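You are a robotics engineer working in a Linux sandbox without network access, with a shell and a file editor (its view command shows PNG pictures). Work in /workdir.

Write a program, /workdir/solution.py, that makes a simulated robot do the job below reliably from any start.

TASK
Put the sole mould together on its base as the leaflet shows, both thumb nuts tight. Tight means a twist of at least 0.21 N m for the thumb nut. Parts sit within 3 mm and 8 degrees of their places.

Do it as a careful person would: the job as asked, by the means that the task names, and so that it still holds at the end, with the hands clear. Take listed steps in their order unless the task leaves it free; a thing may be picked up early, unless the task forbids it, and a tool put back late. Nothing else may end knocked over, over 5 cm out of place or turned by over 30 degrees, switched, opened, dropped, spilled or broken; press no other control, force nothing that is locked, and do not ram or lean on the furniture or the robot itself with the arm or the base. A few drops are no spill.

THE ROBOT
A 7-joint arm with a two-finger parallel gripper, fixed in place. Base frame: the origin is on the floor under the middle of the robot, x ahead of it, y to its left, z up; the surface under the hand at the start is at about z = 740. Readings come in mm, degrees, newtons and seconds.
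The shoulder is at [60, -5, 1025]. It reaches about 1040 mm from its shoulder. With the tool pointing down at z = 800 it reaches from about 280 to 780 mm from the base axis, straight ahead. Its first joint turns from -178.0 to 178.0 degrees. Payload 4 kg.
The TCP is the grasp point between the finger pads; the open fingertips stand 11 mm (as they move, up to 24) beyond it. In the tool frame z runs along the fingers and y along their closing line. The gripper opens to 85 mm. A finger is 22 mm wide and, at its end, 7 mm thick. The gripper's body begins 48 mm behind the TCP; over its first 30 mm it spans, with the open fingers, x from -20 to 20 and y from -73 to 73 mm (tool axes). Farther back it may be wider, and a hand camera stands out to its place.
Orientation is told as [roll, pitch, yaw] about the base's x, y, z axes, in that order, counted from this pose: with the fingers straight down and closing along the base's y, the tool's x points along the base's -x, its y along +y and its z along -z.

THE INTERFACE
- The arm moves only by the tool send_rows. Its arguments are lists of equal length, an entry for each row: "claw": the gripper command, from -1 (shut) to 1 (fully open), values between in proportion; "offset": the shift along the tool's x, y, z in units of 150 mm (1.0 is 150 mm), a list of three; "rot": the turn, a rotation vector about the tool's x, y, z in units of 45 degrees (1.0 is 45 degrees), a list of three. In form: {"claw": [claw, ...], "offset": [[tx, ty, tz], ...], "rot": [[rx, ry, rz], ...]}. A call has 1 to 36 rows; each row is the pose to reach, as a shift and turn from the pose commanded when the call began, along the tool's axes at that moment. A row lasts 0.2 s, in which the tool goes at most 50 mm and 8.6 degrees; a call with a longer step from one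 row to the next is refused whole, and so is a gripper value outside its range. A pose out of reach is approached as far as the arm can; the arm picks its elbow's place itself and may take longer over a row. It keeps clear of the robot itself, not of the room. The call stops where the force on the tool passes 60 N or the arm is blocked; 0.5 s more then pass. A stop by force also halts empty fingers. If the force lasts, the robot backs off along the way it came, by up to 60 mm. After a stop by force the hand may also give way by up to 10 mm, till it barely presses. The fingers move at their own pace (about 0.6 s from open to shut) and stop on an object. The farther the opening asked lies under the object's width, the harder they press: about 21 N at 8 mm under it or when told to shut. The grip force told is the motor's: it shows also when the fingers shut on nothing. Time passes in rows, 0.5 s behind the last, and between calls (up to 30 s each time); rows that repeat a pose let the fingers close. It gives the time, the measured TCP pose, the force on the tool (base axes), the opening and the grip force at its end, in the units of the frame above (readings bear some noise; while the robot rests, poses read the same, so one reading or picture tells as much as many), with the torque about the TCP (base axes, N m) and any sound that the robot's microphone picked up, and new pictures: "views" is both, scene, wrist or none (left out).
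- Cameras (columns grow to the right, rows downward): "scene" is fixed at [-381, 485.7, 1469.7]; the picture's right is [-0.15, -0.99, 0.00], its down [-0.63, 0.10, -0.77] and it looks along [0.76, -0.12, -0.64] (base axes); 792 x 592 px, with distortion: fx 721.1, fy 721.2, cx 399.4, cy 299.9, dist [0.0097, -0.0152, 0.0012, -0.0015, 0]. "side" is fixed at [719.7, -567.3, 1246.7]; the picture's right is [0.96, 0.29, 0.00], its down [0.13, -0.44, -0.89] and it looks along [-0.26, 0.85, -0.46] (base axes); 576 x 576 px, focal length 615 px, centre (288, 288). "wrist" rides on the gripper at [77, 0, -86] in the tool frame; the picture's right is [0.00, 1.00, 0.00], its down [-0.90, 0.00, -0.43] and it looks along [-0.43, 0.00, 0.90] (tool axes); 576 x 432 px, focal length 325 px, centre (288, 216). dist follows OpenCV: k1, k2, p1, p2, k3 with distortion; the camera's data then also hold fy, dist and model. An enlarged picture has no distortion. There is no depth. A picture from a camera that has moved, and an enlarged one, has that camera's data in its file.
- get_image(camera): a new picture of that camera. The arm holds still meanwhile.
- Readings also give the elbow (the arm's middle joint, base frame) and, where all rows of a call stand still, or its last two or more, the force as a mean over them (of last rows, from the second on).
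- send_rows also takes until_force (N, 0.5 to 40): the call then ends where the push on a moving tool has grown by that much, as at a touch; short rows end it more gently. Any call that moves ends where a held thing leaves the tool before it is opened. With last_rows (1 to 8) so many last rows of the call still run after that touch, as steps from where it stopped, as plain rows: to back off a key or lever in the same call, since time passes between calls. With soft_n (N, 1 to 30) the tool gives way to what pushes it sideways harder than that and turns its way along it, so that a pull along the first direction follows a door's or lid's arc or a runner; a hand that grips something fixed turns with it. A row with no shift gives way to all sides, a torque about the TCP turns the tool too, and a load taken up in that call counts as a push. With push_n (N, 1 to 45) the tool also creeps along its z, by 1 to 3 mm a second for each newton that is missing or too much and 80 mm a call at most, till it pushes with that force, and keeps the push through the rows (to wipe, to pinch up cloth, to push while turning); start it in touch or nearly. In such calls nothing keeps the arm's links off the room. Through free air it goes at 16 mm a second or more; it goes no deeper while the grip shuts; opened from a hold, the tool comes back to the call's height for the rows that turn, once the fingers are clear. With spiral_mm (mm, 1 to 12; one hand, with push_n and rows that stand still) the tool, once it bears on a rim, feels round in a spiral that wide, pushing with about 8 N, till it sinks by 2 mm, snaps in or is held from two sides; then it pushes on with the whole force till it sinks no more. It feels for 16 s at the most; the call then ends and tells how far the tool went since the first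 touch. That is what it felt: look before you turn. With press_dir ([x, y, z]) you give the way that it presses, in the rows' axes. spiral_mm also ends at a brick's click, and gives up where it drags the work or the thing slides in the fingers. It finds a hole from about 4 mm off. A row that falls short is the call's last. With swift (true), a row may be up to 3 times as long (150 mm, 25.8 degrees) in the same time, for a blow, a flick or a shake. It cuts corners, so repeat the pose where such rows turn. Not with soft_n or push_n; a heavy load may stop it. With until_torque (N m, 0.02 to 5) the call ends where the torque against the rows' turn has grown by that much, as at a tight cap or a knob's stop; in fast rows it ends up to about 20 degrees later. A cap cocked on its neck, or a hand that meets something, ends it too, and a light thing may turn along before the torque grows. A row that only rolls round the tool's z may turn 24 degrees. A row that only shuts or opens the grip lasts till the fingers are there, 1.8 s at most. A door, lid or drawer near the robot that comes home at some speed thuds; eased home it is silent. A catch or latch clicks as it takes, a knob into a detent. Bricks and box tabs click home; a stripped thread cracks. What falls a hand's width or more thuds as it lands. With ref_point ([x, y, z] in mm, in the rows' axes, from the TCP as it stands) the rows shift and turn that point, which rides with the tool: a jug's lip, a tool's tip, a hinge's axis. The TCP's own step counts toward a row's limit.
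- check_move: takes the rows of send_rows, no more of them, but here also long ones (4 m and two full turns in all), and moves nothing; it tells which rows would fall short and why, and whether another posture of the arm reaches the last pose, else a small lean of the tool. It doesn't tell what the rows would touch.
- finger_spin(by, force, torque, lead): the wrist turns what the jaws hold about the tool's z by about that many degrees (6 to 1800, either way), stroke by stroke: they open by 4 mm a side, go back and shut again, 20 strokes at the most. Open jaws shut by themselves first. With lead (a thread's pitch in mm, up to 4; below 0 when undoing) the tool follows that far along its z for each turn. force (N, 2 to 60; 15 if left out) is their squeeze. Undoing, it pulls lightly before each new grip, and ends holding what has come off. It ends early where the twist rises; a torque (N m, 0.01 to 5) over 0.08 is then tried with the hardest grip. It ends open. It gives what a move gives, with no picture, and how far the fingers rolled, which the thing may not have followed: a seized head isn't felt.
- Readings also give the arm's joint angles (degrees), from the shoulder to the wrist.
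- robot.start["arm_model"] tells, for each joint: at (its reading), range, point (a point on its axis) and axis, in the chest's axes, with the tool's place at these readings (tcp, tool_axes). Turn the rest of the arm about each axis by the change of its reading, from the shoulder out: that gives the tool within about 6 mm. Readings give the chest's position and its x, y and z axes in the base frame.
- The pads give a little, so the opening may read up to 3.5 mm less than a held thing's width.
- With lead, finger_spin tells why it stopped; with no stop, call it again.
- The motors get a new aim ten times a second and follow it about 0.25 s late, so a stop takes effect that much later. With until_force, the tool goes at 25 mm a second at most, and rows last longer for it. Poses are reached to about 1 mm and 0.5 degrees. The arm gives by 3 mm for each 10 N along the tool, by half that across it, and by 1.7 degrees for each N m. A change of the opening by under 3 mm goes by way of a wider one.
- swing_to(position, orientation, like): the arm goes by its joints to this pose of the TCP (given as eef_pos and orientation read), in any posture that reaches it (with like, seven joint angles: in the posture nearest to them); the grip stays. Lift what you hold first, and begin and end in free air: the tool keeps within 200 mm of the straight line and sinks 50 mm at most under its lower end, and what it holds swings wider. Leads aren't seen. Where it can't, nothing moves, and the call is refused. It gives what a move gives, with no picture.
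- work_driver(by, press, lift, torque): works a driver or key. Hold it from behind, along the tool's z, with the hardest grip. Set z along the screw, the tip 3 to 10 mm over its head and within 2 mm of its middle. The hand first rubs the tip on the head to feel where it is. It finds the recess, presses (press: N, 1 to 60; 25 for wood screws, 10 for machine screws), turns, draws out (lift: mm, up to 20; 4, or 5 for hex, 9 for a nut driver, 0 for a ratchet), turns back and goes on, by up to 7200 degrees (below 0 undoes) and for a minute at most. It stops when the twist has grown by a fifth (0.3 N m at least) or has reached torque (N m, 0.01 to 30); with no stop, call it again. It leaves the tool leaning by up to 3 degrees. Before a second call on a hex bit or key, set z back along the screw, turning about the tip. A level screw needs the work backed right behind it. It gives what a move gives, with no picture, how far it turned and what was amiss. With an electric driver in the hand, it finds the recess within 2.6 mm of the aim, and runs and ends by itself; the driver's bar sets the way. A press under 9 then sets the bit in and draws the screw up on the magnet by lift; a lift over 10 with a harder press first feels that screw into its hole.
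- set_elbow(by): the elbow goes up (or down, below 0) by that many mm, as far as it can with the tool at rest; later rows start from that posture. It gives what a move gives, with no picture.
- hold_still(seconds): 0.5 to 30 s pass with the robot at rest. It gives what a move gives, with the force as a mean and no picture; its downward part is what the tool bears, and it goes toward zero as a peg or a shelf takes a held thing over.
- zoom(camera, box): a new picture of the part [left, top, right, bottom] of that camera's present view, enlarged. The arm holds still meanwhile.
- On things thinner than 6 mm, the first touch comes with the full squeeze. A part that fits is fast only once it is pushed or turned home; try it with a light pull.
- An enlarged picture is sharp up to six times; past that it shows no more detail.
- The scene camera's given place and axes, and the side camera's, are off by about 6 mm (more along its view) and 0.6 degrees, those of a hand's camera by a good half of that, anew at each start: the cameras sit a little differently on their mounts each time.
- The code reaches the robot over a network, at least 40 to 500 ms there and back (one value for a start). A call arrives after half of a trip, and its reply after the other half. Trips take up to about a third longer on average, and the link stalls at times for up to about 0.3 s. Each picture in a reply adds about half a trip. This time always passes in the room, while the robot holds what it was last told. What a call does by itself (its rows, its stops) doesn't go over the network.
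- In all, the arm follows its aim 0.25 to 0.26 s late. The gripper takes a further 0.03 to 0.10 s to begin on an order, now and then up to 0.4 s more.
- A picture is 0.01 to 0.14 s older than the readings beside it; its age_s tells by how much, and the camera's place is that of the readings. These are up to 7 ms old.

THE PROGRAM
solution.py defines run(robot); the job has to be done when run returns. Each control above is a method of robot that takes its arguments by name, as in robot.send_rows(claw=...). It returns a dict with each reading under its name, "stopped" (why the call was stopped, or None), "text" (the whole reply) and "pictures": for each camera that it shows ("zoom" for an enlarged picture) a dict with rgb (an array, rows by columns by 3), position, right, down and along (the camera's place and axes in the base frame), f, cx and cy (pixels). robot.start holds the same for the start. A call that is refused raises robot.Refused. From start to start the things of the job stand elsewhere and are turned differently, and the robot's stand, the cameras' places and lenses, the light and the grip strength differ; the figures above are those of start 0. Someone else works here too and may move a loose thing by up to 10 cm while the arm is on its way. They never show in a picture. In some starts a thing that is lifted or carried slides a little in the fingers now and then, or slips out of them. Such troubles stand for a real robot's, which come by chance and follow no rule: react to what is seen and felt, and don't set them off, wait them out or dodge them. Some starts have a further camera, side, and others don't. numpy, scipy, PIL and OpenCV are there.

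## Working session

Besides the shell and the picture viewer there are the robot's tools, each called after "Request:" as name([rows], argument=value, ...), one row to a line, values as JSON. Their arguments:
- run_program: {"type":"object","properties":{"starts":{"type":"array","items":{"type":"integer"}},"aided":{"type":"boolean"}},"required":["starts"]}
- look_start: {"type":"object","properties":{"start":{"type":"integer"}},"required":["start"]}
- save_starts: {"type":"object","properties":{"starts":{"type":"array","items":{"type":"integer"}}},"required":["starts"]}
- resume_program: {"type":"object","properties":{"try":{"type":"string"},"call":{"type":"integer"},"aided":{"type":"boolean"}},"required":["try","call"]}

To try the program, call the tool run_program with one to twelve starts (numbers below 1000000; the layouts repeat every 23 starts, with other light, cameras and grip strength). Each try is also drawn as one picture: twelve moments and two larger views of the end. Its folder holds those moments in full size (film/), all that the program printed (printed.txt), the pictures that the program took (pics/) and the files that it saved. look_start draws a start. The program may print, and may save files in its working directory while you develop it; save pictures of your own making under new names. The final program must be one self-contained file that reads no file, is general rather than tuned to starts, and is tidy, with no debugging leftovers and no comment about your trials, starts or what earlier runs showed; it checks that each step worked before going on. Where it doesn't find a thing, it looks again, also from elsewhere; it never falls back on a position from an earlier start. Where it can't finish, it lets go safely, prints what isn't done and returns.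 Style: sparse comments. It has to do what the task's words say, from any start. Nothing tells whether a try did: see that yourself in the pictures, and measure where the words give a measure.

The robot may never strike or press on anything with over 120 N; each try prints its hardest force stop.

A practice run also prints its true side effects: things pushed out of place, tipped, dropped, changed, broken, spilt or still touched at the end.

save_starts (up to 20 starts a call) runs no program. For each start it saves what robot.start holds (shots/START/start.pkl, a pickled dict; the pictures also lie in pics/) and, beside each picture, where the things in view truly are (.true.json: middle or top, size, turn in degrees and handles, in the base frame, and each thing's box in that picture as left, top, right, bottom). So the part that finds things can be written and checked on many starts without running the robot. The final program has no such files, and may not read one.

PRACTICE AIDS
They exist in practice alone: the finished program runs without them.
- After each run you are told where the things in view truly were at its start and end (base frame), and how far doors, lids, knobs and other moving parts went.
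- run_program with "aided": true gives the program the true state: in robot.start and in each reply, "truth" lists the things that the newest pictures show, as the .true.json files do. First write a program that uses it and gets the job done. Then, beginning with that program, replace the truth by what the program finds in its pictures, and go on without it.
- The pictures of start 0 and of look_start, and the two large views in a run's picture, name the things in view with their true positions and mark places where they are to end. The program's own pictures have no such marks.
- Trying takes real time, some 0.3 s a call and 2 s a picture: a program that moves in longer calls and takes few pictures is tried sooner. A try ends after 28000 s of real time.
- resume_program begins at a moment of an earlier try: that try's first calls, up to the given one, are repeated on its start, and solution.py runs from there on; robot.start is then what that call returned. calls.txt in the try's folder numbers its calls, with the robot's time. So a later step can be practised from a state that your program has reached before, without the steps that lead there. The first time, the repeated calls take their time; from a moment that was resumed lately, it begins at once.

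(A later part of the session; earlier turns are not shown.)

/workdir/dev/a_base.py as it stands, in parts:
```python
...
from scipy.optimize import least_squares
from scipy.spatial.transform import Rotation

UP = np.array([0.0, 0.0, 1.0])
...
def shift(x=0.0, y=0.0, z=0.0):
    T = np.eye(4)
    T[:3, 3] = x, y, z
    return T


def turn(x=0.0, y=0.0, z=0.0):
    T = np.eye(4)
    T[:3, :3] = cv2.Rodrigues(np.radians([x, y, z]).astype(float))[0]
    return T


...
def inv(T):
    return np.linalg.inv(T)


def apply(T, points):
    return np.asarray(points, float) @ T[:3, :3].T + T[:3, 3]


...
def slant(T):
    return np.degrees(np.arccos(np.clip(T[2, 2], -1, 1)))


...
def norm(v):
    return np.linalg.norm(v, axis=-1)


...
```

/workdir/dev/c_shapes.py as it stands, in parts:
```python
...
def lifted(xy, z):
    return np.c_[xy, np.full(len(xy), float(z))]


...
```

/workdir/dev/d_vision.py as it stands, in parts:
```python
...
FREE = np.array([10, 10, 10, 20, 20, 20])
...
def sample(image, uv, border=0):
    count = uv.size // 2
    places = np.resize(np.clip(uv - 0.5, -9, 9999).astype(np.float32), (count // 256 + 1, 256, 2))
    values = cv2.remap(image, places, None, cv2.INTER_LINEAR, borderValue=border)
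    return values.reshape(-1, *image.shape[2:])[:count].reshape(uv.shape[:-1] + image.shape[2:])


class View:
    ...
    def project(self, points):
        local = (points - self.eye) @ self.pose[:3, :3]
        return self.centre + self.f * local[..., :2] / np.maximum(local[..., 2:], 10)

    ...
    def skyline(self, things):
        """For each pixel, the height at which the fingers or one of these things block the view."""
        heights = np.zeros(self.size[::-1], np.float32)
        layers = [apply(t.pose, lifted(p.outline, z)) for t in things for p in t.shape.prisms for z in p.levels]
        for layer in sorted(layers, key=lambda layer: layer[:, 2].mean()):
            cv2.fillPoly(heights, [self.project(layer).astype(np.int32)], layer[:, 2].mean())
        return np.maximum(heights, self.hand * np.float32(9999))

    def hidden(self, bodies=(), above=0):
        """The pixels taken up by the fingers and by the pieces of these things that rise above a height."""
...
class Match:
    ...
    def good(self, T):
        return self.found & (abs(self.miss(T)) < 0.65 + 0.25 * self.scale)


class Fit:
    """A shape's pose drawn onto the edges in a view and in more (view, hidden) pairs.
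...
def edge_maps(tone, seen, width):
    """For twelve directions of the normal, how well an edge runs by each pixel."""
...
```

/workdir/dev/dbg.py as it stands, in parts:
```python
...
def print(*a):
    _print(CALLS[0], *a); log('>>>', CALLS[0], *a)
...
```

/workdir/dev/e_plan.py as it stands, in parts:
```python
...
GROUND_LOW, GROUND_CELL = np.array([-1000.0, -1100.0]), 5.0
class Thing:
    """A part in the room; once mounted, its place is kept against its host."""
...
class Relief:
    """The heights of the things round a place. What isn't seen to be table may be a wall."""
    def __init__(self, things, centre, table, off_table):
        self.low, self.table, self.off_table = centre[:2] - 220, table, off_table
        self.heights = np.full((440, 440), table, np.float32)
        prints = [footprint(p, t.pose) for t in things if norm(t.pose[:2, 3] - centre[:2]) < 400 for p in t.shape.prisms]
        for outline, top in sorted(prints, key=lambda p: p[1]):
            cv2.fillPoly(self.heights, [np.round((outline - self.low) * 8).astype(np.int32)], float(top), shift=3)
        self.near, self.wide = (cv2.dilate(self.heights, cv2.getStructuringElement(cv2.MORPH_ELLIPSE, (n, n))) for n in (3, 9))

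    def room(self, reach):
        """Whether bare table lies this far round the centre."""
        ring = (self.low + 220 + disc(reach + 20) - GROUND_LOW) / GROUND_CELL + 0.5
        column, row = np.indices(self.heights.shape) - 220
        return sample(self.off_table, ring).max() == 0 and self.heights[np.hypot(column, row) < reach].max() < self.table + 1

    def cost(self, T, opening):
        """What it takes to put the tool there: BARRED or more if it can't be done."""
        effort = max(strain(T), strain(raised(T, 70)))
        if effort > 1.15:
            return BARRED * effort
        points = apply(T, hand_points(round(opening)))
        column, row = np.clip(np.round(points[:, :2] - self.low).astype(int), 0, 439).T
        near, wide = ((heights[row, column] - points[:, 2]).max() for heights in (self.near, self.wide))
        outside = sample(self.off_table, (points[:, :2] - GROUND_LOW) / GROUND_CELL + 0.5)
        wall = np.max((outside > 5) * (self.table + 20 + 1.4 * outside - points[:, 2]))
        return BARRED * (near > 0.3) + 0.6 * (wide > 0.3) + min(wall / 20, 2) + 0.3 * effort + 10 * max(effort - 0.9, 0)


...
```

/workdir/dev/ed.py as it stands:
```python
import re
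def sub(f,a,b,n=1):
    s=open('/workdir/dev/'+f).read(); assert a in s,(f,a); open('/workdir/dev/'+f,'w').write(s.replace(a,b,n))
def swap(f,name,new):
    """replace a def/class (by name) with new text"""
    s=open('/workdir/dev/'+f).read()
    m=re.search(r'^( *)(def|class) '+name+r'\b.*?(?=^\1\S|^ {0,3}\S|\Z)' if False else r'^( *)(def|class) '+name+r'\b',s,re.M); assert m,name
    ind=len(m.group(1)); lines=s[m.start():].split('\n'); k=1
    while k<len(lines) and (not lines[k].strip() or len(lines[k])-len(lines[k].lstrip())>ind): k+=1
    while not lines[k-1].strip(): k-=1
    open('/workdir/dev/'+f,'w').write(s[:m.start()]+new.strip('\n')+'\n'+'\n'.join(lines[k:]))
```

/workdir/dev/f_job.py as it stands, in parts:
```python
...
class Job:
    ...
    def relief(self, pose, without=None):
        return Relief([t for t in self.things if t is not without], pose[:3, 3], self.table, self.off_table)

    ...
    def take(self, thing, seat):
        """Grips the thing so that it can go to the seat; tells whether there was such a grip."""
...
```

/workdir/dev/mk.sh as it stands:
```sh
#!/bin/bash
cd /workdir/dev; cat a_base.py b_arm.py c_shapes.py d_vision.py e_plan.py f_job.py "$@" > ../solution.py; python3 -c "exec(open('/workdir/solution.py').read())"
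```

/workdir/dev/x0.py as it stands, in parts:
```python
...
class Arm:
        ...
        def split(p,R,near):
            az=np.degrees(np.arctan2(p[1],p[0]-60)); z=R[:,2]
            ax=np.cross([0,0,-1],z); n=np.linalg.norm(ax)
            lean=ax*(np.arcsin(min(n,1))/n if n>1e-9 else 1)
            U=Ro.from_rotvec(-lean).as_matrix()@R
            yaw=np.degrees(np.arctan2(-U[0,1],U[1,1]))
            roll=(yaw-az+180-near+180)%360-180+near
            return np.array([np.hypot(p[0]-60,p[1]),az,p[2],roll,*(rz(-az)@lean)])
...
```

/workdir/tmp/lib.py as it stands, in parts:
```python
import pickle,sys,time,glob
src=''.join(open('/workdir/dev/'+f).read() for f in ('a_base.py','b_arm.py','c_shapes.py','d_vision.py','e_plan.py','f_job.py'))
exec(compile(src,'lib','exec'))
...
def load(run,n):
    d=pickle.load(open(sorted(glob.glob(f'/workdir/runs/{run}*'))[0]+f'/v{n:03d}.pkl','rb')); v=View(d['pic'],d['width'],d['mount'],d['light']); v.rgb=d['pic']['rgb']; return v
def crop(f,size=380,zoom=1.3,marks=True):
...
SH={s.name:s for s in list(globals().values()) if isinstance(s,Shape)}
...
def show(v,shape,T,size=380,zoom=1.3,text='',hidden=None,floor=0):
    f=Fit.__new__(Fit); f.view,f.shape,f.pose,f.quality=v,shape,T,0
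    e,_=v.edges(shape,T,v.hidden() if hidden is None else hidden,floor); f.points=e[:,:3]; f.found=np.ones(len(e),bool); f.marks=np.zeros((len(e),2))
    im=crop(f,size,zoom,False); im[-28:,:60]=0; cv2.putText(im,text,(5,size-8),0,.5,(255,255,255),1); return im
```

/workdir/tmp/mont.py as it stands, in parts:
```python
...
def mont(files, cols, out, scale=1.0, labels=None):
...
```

```bash
cd /workdir/dev; cat > e2_fallen.py <<'E'
# ---------------------------------------------------------------- fallen parts

ALIKE = {'black': 'navy'}


@lru_cache(None)
def attitudes(shape):
    """The ways that a part may come to lie, about its middle."""
    big, found = shape.size > 60, []
    for tilt in (0, 8, 16, 24, 90, 180) if big else np.arange(0, 181, 22.5):
        ring = 1 if tilt % 180 == 0 else 8 if big else int(16 * np.sin(np.radians(tilt)))
        for about in np.arange(ring if shape.turns else 1) * 360 / ring:
            for yaw in np.arange(0, 360 if shape.turns or ring > 1 else 1, 5 if big else 15):
                found.append(turn(z=yaw) @ turn(y=tilt) @ turn(z=about) @ shift(*-shape.middle))
    return found


def flips(shape, T):
    centred = T @ shift(*shape.middle)
    return [centred @ half @ shift(*-shape.middle) for half in (turn(x=180), turn(y=180), turn(z=180))[:3 if shape.turns else 1]]


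def suspects(views, shape, things, relief):
    """Groups of places where the middle of a fallen part may be, first those whose colour nothing else explains."""
    cell = np.clip(shape.size / 8, 2, 6)
    steps = np.arange(10, 430, cell).astype(int)
    column, row, z = (a.ravel() for a in np.meshgrid(steps, steps, relief.table + np.arange(2, 80, cell)))
    highest = cv2.dilate(relief.heights, np.ones((int(shape.size) * 2,) * 2))
    keep = (z > relief.solid[row, column] + 1) & (z < highest[row, column] + min(shape.size, 30))
    places = np.c_[relief.low + np.c_[column, row], z][keep]
    places = places[sample(relief.off_table, (places[:, :2] - GROUND_LOW) / GROUND_CELL + 0.5) < 15]
    seen, tinted, fresh = np.zeros((3, len(places)))
    for view in views:
        uv = view.project(places)
        visible = sample(view.skyline(things), uv, 9999) < places[:, 2]
        colour = visible * sample(cv2.morphologyEx(view.colour(shape.colour), cv2.MORPH_CLOSE, np.ones((15, 15))), uv)
        alike = view.hidden([t for t in things if t.shape.colour in (shape.colour, ALIKE.get(shape.colour))])
        seen, tinted, fresh = seen + visible, tinted + colour, fresh + colour * (sample(alike, uv) == 0)
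    keep = (tinted > 1.5) & (tinted > 0.6 * seen)
    places, weights, groups = places[keep], 0.02 + (fresh[keep] / seen[keep]) ** 2, []
    while len(places) and len(groups) < 8:
        tree = cKDTree(places)
        probes = places[::1 + len(places) // 400]
        best = max(zip(probes, tree.query_ball_point(probes, 0.7 * shape.size)), key=lambda p: weights[p[1]].sum())
        near = norm(places - best[0]) < max(30, shape.size)
        if weights[best[1]].sum() * cell ** 3 > 0.004 * shape.size ** 3:
            groups.append(places[near])
        places, weights = places[~near], weights[~near]
    return groups


def rough_poses(views, shape, places):
    """The poses round these places that agree best with the edges and colours of the views."""
    centre, sights, scored = places.mean(0), [], []
    for view in views:
        uv, scale = view.project(centre), view.f / norm(centre - view.eye)
        if (uv > 10).all() and (uv < view.size - 10).all():
            seen = 1 - view.hidden().astype(np.float32)
            maps = edge_maps(170 * view.glow ** 0.25, seen, 1 + 2 * int(np.clip(shape.size / 14, 1.5, 4) * scale))
            stride = np.array([1, view.size[0]])
            sights.append((view, uv, stride, view.project(places).astype(int) @ stride, maps,
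                           np.maximum(view.colour(shape.colour), 0.6 * (1 - seen))))
    inside = shape.middle + 0.8 * (shape.surface - shape.middle) if shape.size < 60 else lifted(shape.skin, shape.middle[2])
    inside = inside[np.random.default_rng(0).permutation(len(inside))[:16]]
    for attitude in attitudes(shape) if sights else ():
        T = shift(*centre) @ attitude
        tint = np.mean([skin.take(at[:, None] + np.round(view.project(apply(T, inside)) - uv).astype(int) @ stride, mode='clip').mean(1)
                        for view, uv, stride, at, _, skin in sights], axis=0)
        keep, score = np.argsort(-tint)[:150], 0
        if tint[keep[0]] < 0.6:
            continue
        for view, uv, stride, at, maps, _ in sights:
            edges = np.vstack([prism.edges(apply(inv(T), view.eye)) for prism in shape.prisms])
            edges = edges[::1 + len(edges) // 50]
            points = view.project(apply(T, edges[:, :3]))
            along = view.project(apply(T, edges[:, :3] + 0.1 * edges[:, 3:6])) - points
            bins = np.round(np.arctan2(along[:, 1], along[:, 0]) * 12 / np.pi + 6).astype(int) % 12
            offsets = bins * maps[0].size + np.round(points - uv).astype(int) @ stride
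            score = score + maps.take(at[keep, None] + offsets, mode='clip').mean(1) / len(sights)
        score *= 0.3 + 0.7 * np.minimum(tint[keep] / 0.85, 1)
        scored.append((score.max(), shift(*places[keep[score.argmax()]]) @ attitude))
    best = []
    for score, T in sorted(scored, key=lambda s: -s[0])[:200]:
        if len(best) < 8 and all(unlike(shape, T, other) > 0.3 * shape.size for _, other in best):
            best.append((score, T))
    return [T for score, T in best if score > 0.3]


def unlike(shape, A, B):
    """How far apart two poses put the part's points."""
    points = shape.corners[::7] if shape.turns else shape.middle + np.outer([-1, 1], UP) * shape.size
    return norm(apply(A, points) - apply(B, points)).max()


def free_fit(views, shape, guess, things, relief, span):
    """A fit in all views and axes, with its merit: 0 unless it has the part's colour and rests on something."""
    sights = [(view, view.hidden(things, apply(guess, shape.corners)[:, 2].max())) for view in views]
    fit = Fit(sights[0][0], shape, guess, FREE, sights[0][1], span, more=sights[1:])
    if span > 2.5:
        fit = Fit(sights[0][0], shape, fit.pose, FREE, sights[0][1], 2, more=sights[1:])
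    points = apply(fit.pose, shape.surface)
    sunk, afloat = (relief.under(points, relief.solid) - points[:, 2]).max(), (points[:, 2] - relief.under(points, relief.wide)).min()
    inner = apply(fit.pose, shape.middle + 0.85 * (shape.surface - shape.middle))
    tint = np.mean([sample(m.view.colour(shape.colour) + 0.5 * m.view.hand, m.view.project(inner).astype(np.float32), 0.5) for m in fit.matches] or [0])
    fit.sunk, fit.afloat, fit.tinted = sunk, afloat, tint
    fit.merit = fit.support * min(1, 0.5 + tint * 0.7) * np.clip(1.25 - max(sunk, afloat) / 8, 0, 1) * (len(fit.matches) > 1)
    return fit


def locate(views, shape, things, relief):
    """The best fit of a part that may lie in any way, or None."""
    best = None
    for places in suspects(views, shape, things, relief):
        fits = [free_fit(views, shape, T, things, relief, max(4, shape.size / 8)) for T in rough_poses(views, shape, places)]
        best = max(fits + [best] * bool(best), key=lambda f: f.merit, default=None)
        if best and best.merit > 0.75:
            break
    if best:
        return max([best] + [free_fit(views, shape, T, things, relief, 4) for T in flips(shape, best.pose)], key=lambda f: f.merit)


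E
cat > /tmp/x.py <<'E'
from ed import *
sub('a_base.py',"from scipy.spatial.transform","from scipy.spatial import cKDTree\nfrom scipy.spatial.transform")
sub('e_plan.py',"for n in (3, 9))\n","""for n in (3, 9))
        self.solid = cv2.erode(self.heights, cv2.getStructuringElement(cv2.MORPH_ELLIPSE, (9, 9)))

    def under(self, points, heights):
        column, row = np.clip(np.round(points[:, :2] - self.low).astype(int), 0, 439).T
        return heights[row, column]
""")
sub('e_plan.py',"""        column, row = np.clip(np.round(points[:, :2] - self.low).astype(int), 0, 439).T
        near, wide = ((heights[row, column] - points[:, 2]).max() for heights in (self.near, self.wide))""",
"""        near, wide = ((self.under(points, heights) - points[:, 2]).max() for heights in (self.near, self.wide))""")
E
PYTHONPATH=. python3 /tmp/x.py; sed -i 's/e_plan.py f_job.py/e_plan.py e2_fallen.py f_job.py/' mk.sh; sed -i "s/'e_plan.py','f_job.py'/'e_plan.py','e2_fallen.py','f_job.py'/" ../tmp/lib.py
cd ../tmp; cat > t4.py <<'E'
from lib import *
cv2.setNumThreads(1)
only=sys.argv[2].split(',') if len(sys.argv)>2 else None
for s in sys.argv[1].split(','):
    run=f'022_start{s}'; D=pickle.load(open(f'/workdir/runs/{run}/drops.pkl','rb')); extra=[]; ims=[]; lab=[]
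    try: old=pickle.load(open(f'found{s}.pkl','rb'))
    except Exception: old={}
    for k,d in enumerate(D):
        shape=SH[d['shape']]
        if only and not any(o in shape.name for o in only):
            if k in old: extra.append(Thing(shape,old[k]))
            continue
        views=[load(run,n) for n in d['views']]
        things=[Thing(SH[n],p) for n,p in d['things']]+extra
        solid = cv2.morphologyEx(d['ground'], cv2.MORPH_CLOSE, np.ones((9, 9))); off=cv2.distanceTransform(1 - solid, cv2.DIST_L2, 3) * GROUND_CELL
        t=time.time(); rel=Relief(things,d['at'],d['table'],off)
        f=locate(views,shape,things,rel); t=time.time()-t
        tr=d.get('true')
        if f is None: print(s,k,shape.name,'none',round(t),tr and tr['centre']); continue
        mid=apply(f.pose,(shape.corners.min(0)+shape.corners.max(0))/2)
        print(s,k,f'{shape.name:14s} m{f.merit:.2f} u{f.support:.2f} t{f.tinted:.2f} sunk {f.sunk:.1f} afl {f.afloat:.1f} tilt {slant(f.pose):.0f}',mid.round(),'| true',tr and (tr['tilt'],(mid-tr['centre']).round().tolist()),f'{t:.0f}s',flush=True)
        if f.merit>0.5: extra.append(Thing(shape,f.pose)); old[k]=f.pose
        else: old.pop(k,None)
        ims.append(show(views[1],shape,f.pose,300,1.6)); lab.append(f'{s}.{k} {f.merit:.2f}')
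    pickle.dump(old,open(f'found{s}.pkl','wb')); mont(ims,7,f'f{s}.png',labels=lab)
E
export OMP_NUM_THREADS=1 OPENBLAS_NUM_THREADS=1; python3 t4.py 14,16 > a.txt 2>&1 & python3 t4.py 17,18 > b.txt 2>&1; wait; cat a.txt b.txt
```

```text
14 0 heel core      m0.95 u0.95 t0.99 sunk 0.8 afl -0.8 tilt 179 [496. 358. 764.] | true (0, [-0.0, -1.0, 0.0]) 14s
14 1 size plug      m0.38 u0.38 t0.99 sunk 0.7 afl -9.2 tilt 90 [480. 372. 765.] | true (90, [21.0, -1.0, -1.0]) 6s
14 2 guide pin      m0.51 u0.51 t0.77 sunk 1.8 afl -10.0 tilt 92 [503. 288. 764.] | true (90, [32.0, -48.0, -1.0]) 16s
14 3 waist insert   m0.96 u0.96 t0.96 sunk 1.1 afl -1.1 tilt 0 [452. 368. 765.] | true (0, [-1.0, -1.0, -1.0]) 8s
14 4 guide pin      m0.53 u0.53 t0.80 sunk -1.6 afl -6.2 tilt 90 [467. 334. 767.] | true (90, [-20.0, 46.0, 2.0]) 18s
14 5 heel insert    m0.79 u0.79 t0.72 sunk -0.3 afl 0.3 tilt 90 [306. 301. 759.] | true (90, [-0.0, -1.0, 0.0]) 34s
14 6 sprue bush     m0.86 u0.86 t1.00 sunk 0.5 afl -8.6 tilt 178 [462. 278. 773.] | true (180, [-1.0, -1.0, -0.0]) 2s
14 7 toe insert     m0.93 u0.93 t0.99 sunk -0.5 afl 0.4 tilt 1 [453. 357. 778.] | true (0, [-0.0, -0.0, 0.0]) 20s
14 8 ball insert    m0.31 u0.32 t0.66 sunk 1.5 afl -11.6 tilt 113 [442. 279. 788.] | true (2, [-19.0, -45.0, 13.0]) 41s
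14 9 washer         m0.55 u0.55 t1.00 sunk 1.2 afl -15.4 tilt 70 [474. 335. 780.] | true (90, [-41.0, 24.0, 10.0]) 13s
14 10 thumb nut      m0.68 u0.68 t0.97 sunk -0.0 afl 0.0 tilt 179 [364. 435. 749.] | true None 17s
14 11 blue side frame m0.98 u0.98 t0.82 sunk 0.7 afl -1.2 tilt 8 [321. 437. 764.] | true (8, [-0.0, -0.0, -0.0]) 5s
14 12 lid            m0.95 u0.95 t0.97 sunk -0.2 afl -50.3 tilt 18 [496. 290. 790.] | true (18, [-1.0, -1.0, -0.0]) 16s
16 0 heel core      m0.98 u0.98 t1.00 sunk 1.0 afl -1.0 tilt 178 [468. 572. 744.] | true (0, [-0.0, 0.0, -0.0]) 9s
16 1 size plug      m0.60 u0.60 t0.90 sunk -0.6 afl 0.6 tilt 90 [472. 262. 766.] | true (88, [0.0, 2.0, 0.0]) 9s
16 2 guide pin      m0.41 u0.41 t1.00 sunk 1.5 afl -1.5 tilt 115 [259. 232. 752.] | true (90, [-20.0, -104.0, 7.0]) 13s
16 3 waist insert   m0.94 u0.94 t0.95 sunk 0.5 afl -9.0 tilt 1 [488. 343. 766.] | true (0, [0.0, 1.0, -0.0]) 7s
16 4 guide pin      m0.47 u0.47 t0.73 sunk 1.6 afl -1.6 tilt 70 [497. 303. 771.] | true (0, [-84.0, 71.0, 6.0]) 17s
16 5 heel insert    m0.94 u0.94 t0.95 sunk -0.2 afl -1.0 tilt 167 [528. 283. 770.] | true (0, [40.0, -59.0, 4.0]) 13s
16 6 sprue bush     m0.75 u0.75 t0.99 sunk 0.5 afl -0.5 tilt 67 [351. 384. 749.] | true (67, [-1.0, -0.0, -0.0]) 13s
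16 7 toe insert     m0.99 u0.99 t1.00 sunk 0.7 afl -0.7 tilt 1 [558. 437. 746.] | true (0, [-0.0, 0.0, -0.0]) 8s
16 8 thumb nut      m0.96 u0.96 t0.78 sunk -0.3 afl 0.3 tilt 1 [349. 351. 748.] | true None 6s
16 9 ball insert    m0.94 u0.94 t0.96 sunk 0.4 afl -0.4 tilt 180 [292. 516. 746.] | true (180, [-1.0, 0.0, -0.0]) 7s
16 10 washer         m1.00 u1.00 t0.80 sunk -0.3 afl 0.3 tilt 0 [569. 170. 742.] | true (0, [-0.0, 1.0, 0.0]) 8s
16 11 thumb nut      m0.42 u0.42 t0.72 sunk 0.5 afl -6.2 tilt 92 [550. 264. 789.] | true None 12s
16 12 blue side frame m0.17 u0.19 t0.53 sunk -1.6 afl -19.7 tilt 81 [539. 244. 784.] | true (17, [80.0, -40.0, 9.0]) 10s
17 0 heel core      m0.97 u0.97 t0.99 sunk 0.3 afl -0.3 tilt 1 [216. 414. 744.] | true (0, [0.0, -0.0, -0.0]) 15s
17 1 size plug      m0.57 u0.63 t1.00 sunk 2.8 afl -2.8 tilt 39 [385. 217. 773.] | true (90, [-94.0, -110.0, 7.0]) 8s
17 2 guide pin      m0.40 u0.40 t0.92 sunk -3.4 afl -5.3 tilt 66 [425. 369. 777.] | true (90, [-70.0, 179.0, 32.0]) 14s
17 3 waist insert   m0.96 u0.96 t0.95 sunk 0.3 afl -18.9 tilt 0 [440. 304. 765.] | true (0, [1.0, -1.0, -1.0]) 8s
17 4 guide pin      m0.37 u0.37 t0.98 sunk 0.6 afl -0.6 tilt 101 [495. 374. 768.] | true (90, [123.0, 95.0, 23.0]) 16s
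17 5 heel insert    m0.92 u0.92 t0.96 sunk -0.8 afl -44.4 tilt 32 [456. 285. 775.] | true (0, [17.0, -20.0, 9.0]) 13s
17 6 sprue bush     m0.85 u0.85 t1.00 sunk 0.3 afl -0.3 tilt 178 [335. 226. 752.] | true (180, [0.0, -0.0, -1.0]) 3s
17 7 thumb nut      m0.54 u0.54 t0.84 sunk 0.5 afl -0.5 tilt 86 [347. 258. 753.] | true None 9s
17 8 ball insert    m0.92 u0.92 t0.98 sunk 0.1 afl -0.4 tilt 11 [468. 393. 770.] | true (11, [0.0, -1.0, -1.0]) 6s
17 9 washer         m0.98 u0.98 t1.00 sunk -0.1 afl 0.1 tilt 1 [508. 328. 761.] | true (180, [-0.0, -1.0, -1.0]) 10s
17 10 thumb nut      m0.49 u0.49 t0.98 sunk -1.2 afl -13.4 tilt 90 [465. 335. 774.] | true None 12s
17 11 blue side frame m0.32 u0.90 t0.84 sunk 7.1 afl -8.3 tilt 8 [415. 375. 783.] | true (8, [0.0, -1.0, -2.0]) 7s
17 12 lid            m0.95 u0.98 t0.91 sunk 2.3 afl -5.6 tilt 18 [515. 392. 787.] | true (18, [0.0, -1.0, -1.0]) 17s
18 0 heel core      m0.98 u0.98 t0.77 sunk 0.8 afl -0.8 tilt 1 [495. 513. 764.] | true (0, [2.0, -1.0, -0.0]) 8s
18 1 size plug      m0.45 u0.45 t0.81 sunk 1.0 afl -1.0 tilt 115 [331. 438. 748.] | true (90, [15.0, 1.0, 2.0]) 6s
18 2 guide pin      m0.49 u0.49 t0.89 sunk -0.5 afl -7.7 tilt 91 [568. 399. 766.] | true (90, [1.0, 1.0, 1.0]) 11s
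18 3 waist insert   m0.94 u0.94 t0.94 sunk 0.7 afl -9.4 tilt 1 [532. 448. 765.] | true (0, [2.0, -0.0, -1.0]) 6s
18 4 heel insert    m0.97 u0.97 t1.00 sunk 0.3 afl -0.3 tilt 0 [348. 418. 746.] | true (0, [2.0, -0.0, -0.0]) 5s
18 5 sprue bush     m0.61 u0.61 t0.97 sunk -0.3 afl 0.3 tilt 90 [524. 406. 771.] | true (90, [2.0, 0.0, 0.0]) 3s
18 6 toe insert     m0.95 u0.95 t0.96 sunk 0.1 afl -4.4 tilt 165 [494. 472. 769.] | true (165, [1.0, 0.0, -1.0]) 15s
18 7 thumb nut      m0.85 u0.85 t1.00 sunk 0.5 afl -8.4 tilt 13 [563. 465. 769.] | true None 6s
18 8 washer         m1.00 u1.00 t1.00 sunk -0.0 afl 0.0 tilt 1 [565. 246. 742.] | true (180, [2.0, -1.0, 0.0]) 6s
18 9 thumb nut      m0.91 u0.91 t0.96 sunk 0.6 afl -0.6 tilt 1 [407. 457. 748.] | true None 4s
18 10 blue side frame m0.32 u0.32 t0.86 sunk -1.7 afl -29.5 tilt 9 [551. 438. 792.] | true (7, [-3.0, 9.0, 4.0]) 6s
18 11 lid            m0.52 u0.98 t0.96 sunk 5.7 afl -8.0 tilt 161 [581. 476. 780.] | true (19, [-3.0, -3.0, -16.0]) 35s
```

```bash
cd /workdir/tmp; cat > t5.py <<'E'
from lib import *
ims=[];lab=[]
for s,k in ((14,1),(14,2),(16,2),(17,1),(17,2),(17,4),(18,1),(18,2)):
    D=pickle.load(open(f'/workdir/runs/022_start{s}/drops.pkl','rb')); d=D[k]
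    c=np.array(d['true']['centre'])
    for n in d['views']:
        v=load(f'022_start{s}',n); u=v.project(c); h=int(60*v.f/norm(v.eye-c))
        A=np.array([[150/h,0,150-150/h*u[0]],[0,150/h,150-150/h*u[1]]])
        im=v.rgb[...,::-1].copy(); 
        for cc in cv2.findContours((v.colour(SH[d['shape']].colour)>0).astype(np.uint8),cv2.RETR_LIST,cv2.CHAIN_APPROX_NONE)[0]: 
            if n==d['views'][0]: cv2.polylines(im,[cc],True,(255,0,255))
        ims.append(cv2.warpAffine(im,A,(300,300),flags=cv2.INTER_CUBIC)); lab.append(f"{s}.{k}")
mont(ims,6,'o.png',labels=lab)
E
python3 t5.py
```

```text
(no output)
```

View /workdir/tmp/o.png

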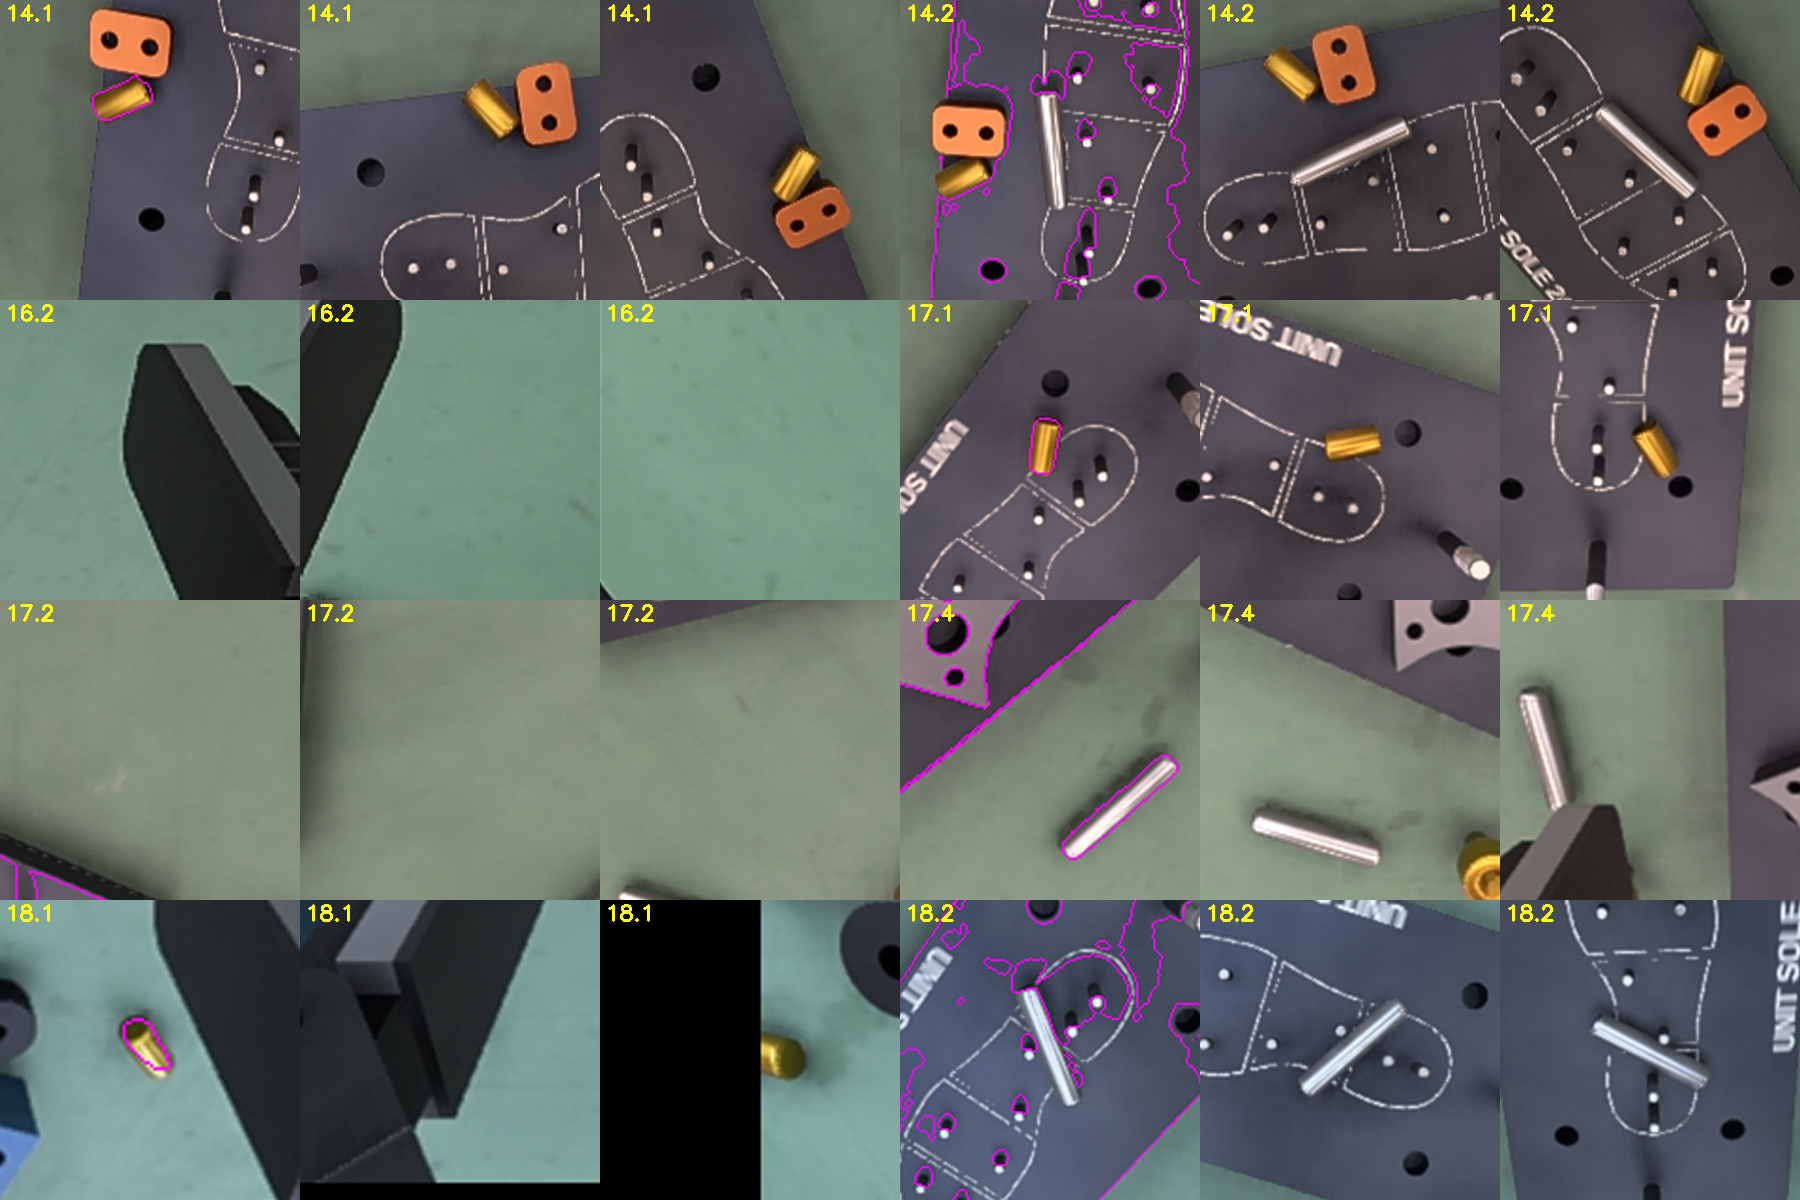

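```bash
cd /workdir/tmp; cat > t6.py <<'E'
from lib import *
ims=[];lab=[]
for s,k,c in ((14,1,None),(14,2,None),(17,1,None),(17,4,(345,262,745)),(18,2,None),(17,7,(347,258,753)),(14,9,None),(18,5,None)):
    run=f'022_start{s}'; D=pickle.load(open(f'/workdir/runs/{run}/drops.pkl','rb')); d=D[k]; shape=SH[d['shape']]
    c=np.array(c or d['true']['centre'],float); views=[load(run,n) for n in d['views']]
    things=[Thing(SH[n],p) for n,p in d['things']]
    rel=Relief(things,d['at'],d['table'],np.zeros((441,421),np.float32))
    g=np.arange(-3,3.1,1.5) if k!=4 else np.arange(-24,24.1,2); places=np.array(list(product(g,g,(-1,0,1))))+c
    R=rough_poses(views,shape,places); F=[free_fit(views,shape,T,things,rel,4) for T in R]
    print(s,k,shape.name,[(round(slant(T)),round(f.support,2),round(slant(f.pose))) for T,f in zip(R,F)])
    f=max(F,key=lambda f:f.support)
    for m in f.matches:
        g=Fit.__new__(Fit); g.view,g.shape,g.pose,g.quality,g.matches=m.view,shape,f.pose,m.good(f.pose).mean(),[m]; ims.append(crop(g,300,1.5)); lab.append(f'{s}.{k}')
    v=views[1]; b=np.exp(v.chroma[...,2]-v.light[2]); plate=v.skyline(things[:1]); 
    print('   plate',np.percentile(b[abs(plate-d['table']-20)<1],[10,50,90]) if (plate>0).any() else '', [round(float(np.median(sample(b,v.project(apply(t.pose,lifted(t.shape.skin,t.shape.face.high)))))),2) for t in things if t.shape.colour=='grey'])
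mont(ims,6,'o.png',labels=lab)
E
python3 t6.py
```

```text
14 1 size plug []Traceback (most recent call last):
  File "/workdir/tmp/t6.py", line 11, in <module>
    f=max(F,key=lambda f:f.support)
ValueError: max() iterable argument is empty
```

View /workdir/tmp/o.png

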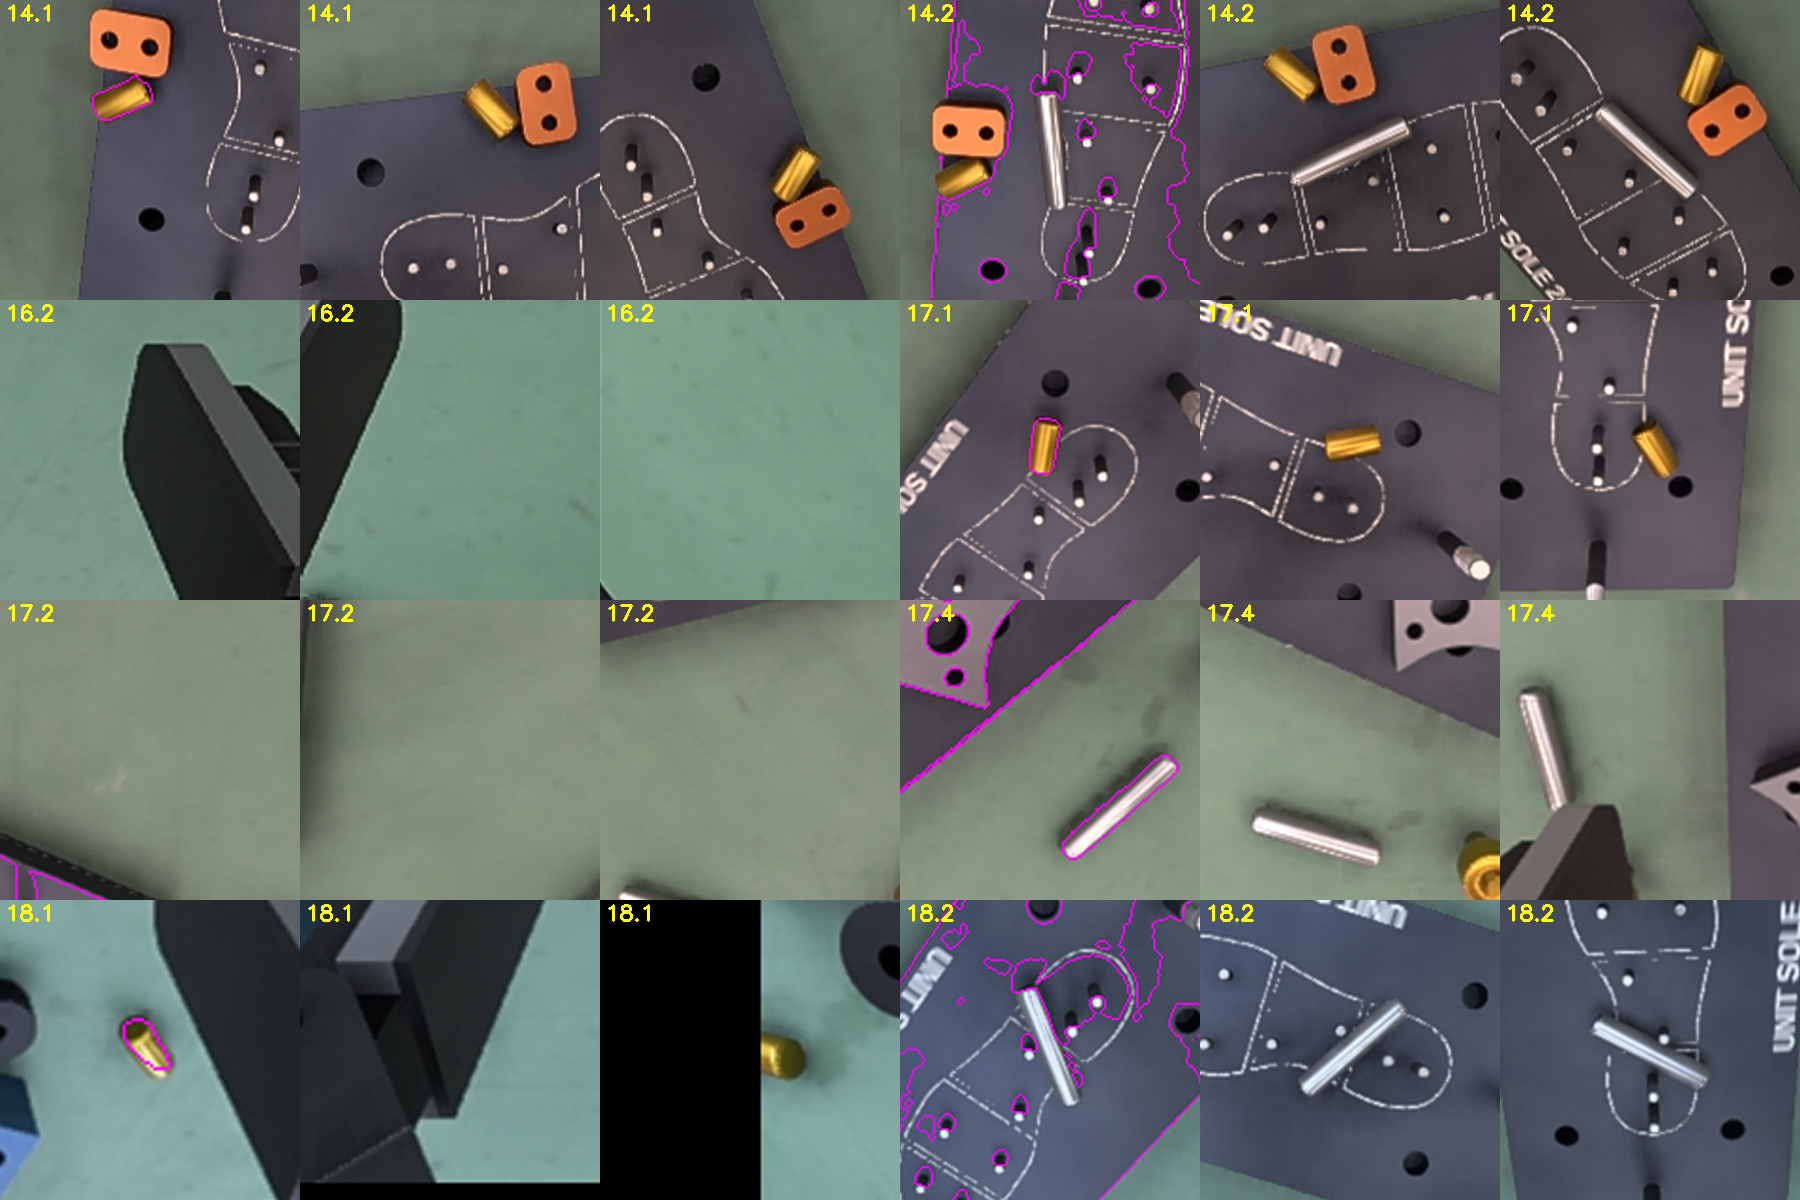

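```bash
cd /workdir/tmp; sed -i 's/(14,1,None)/(14,1,(480,372,766))/; s/    f=max(F,key/    if not F: continue\n    f=max(F,key/' t6.py; python3 t6.py
```

```text
14 1 size plug [(90, np.float64(0.38), 91), (90, np.float64(0.31), 93), (90, np.float64(0.33), 89), (68, np.float64(0.38), 91), (68, np.float64(0.38), 96), (112, np.float64(0.37), 90), (45, np.float64(0.31), 48), (90, np.float64(0.36), 97)]
   plate [0.46 0.55 0.68] [0.0, 0.57, 0.0, 1.16, 0.68, 0.0, 0.0, 0.0, 0.0, 0.0, 0.0]
14 2 guide pin [(90, np.float64(0.55), 83), (90, np.float64(0.39), 86), (68, np.float64(0.4), 84), (112, np.float64(0.4), 84), (68, np.float64(0.43), 70), (90, np.float64(0.31), 88), (45, np.float64(0.37), 44), (112, np.float64(0.32), 101)]
   plate [0.46 0.54 0.71] [0.0, 0.69, 0.0, 0.0, 0.63, 0.0, 0.0, 0.0, 0.0, 0.0]
17 1 size plug [(90, np.float64(0.44), 90), (68, np.float64(0.39), 74), (112, np.float64(0.38), 106), (90, np.float64(0.44), 90), (68, np.float64(0.43), 89), (112, np.float64(0.4), 90), (135, np.float64(0.36), 137), (45, np.float64(0.35), 47)]
   plate [0.47 0.57 0.69] [0.0, 0.58, 0.0, 0.21, 0.27, 0.0, 0.0, 0.0, 0.0, 0.0, 0.0]
17 4 guide pin [(90, np.float64(0.5), 85), (68, np.float64(0.52), 86), (90, np.float64(0.49), 94), (112, np.float64(0.45), 92), (112, np.float64(0.53), 95), (45, np.float64(0.5), 51), (68, np.float64(0.49), 68), (135, np.float64(0.47), 127)]
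   plate [0.46 0.56 0.73] [0.0, 0.0, 0.0, 0.26, 0.0, 0.0, 0.0, 0.0]
18 2 guide pin [(90, np.float64(0.44), 89), (90, np.float64(0.48), 91), (68, np.float64(0.49), 91), (112, np.float64(0.32), 111), (68, np.float64(0.31), 75), (112, np.float64(0.35), 113), (45, np.float64(0.34), 47), (68, np.float64(0.28), 78)]
   plate [0.5  0.59 0.74] [0.0, 0.0, 0.0, 0.0, 0.0, 0.0, 0.0, 0.0, 1.51, 0.0]
17 7 thumb nut [(90, np.float64(0.55), 86), (45, np.float64(0.39), 40), (158, np.float64(0.33), 153), (23, np.float64(0.41), 24), (158, np.float64(0.34), 149), (90, np.float64(0.42), 82), (135, np.float64(0.35), 133), (135, np.float64(0.38), 126)]
   plate [0.43 0.55 0.78] [0.0, 0.0, 1.0, 0.0, 0.0, 0.0, 0.0]
14 9 washer [(90, np.float64(0.65), 90), (90, np.float64(0.36), 88), (90, np.float64(0.58), 91), (90, np.float64(0.28), 94), (90, np.float64(0.3), 92), (90, np.float64(0.34), 89), (90, np.float64(0.34), 88), (112, np.float64(0.41), 110)]
   plate [0.46 0.59 1.16] [0.0, 0.0, 0.0, 0.0]
18 5 sprue bush [(90, np.float64(0.62), 90), (90, np.float64(0.61), 90), (112, np.float64(0.61), 90), (68, np.float64(0.52), 79), (135, np.float64(0.34), 139), (180, np.float64(0.38), 174), (45, np.float64(0.32), 33), (158, np.float64(0.41), 155)]
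   plate [0.48 0.58 0.87] [0.0, 0.0, 0.0, 0.0, 0.0, 1.32, 0.0]
```

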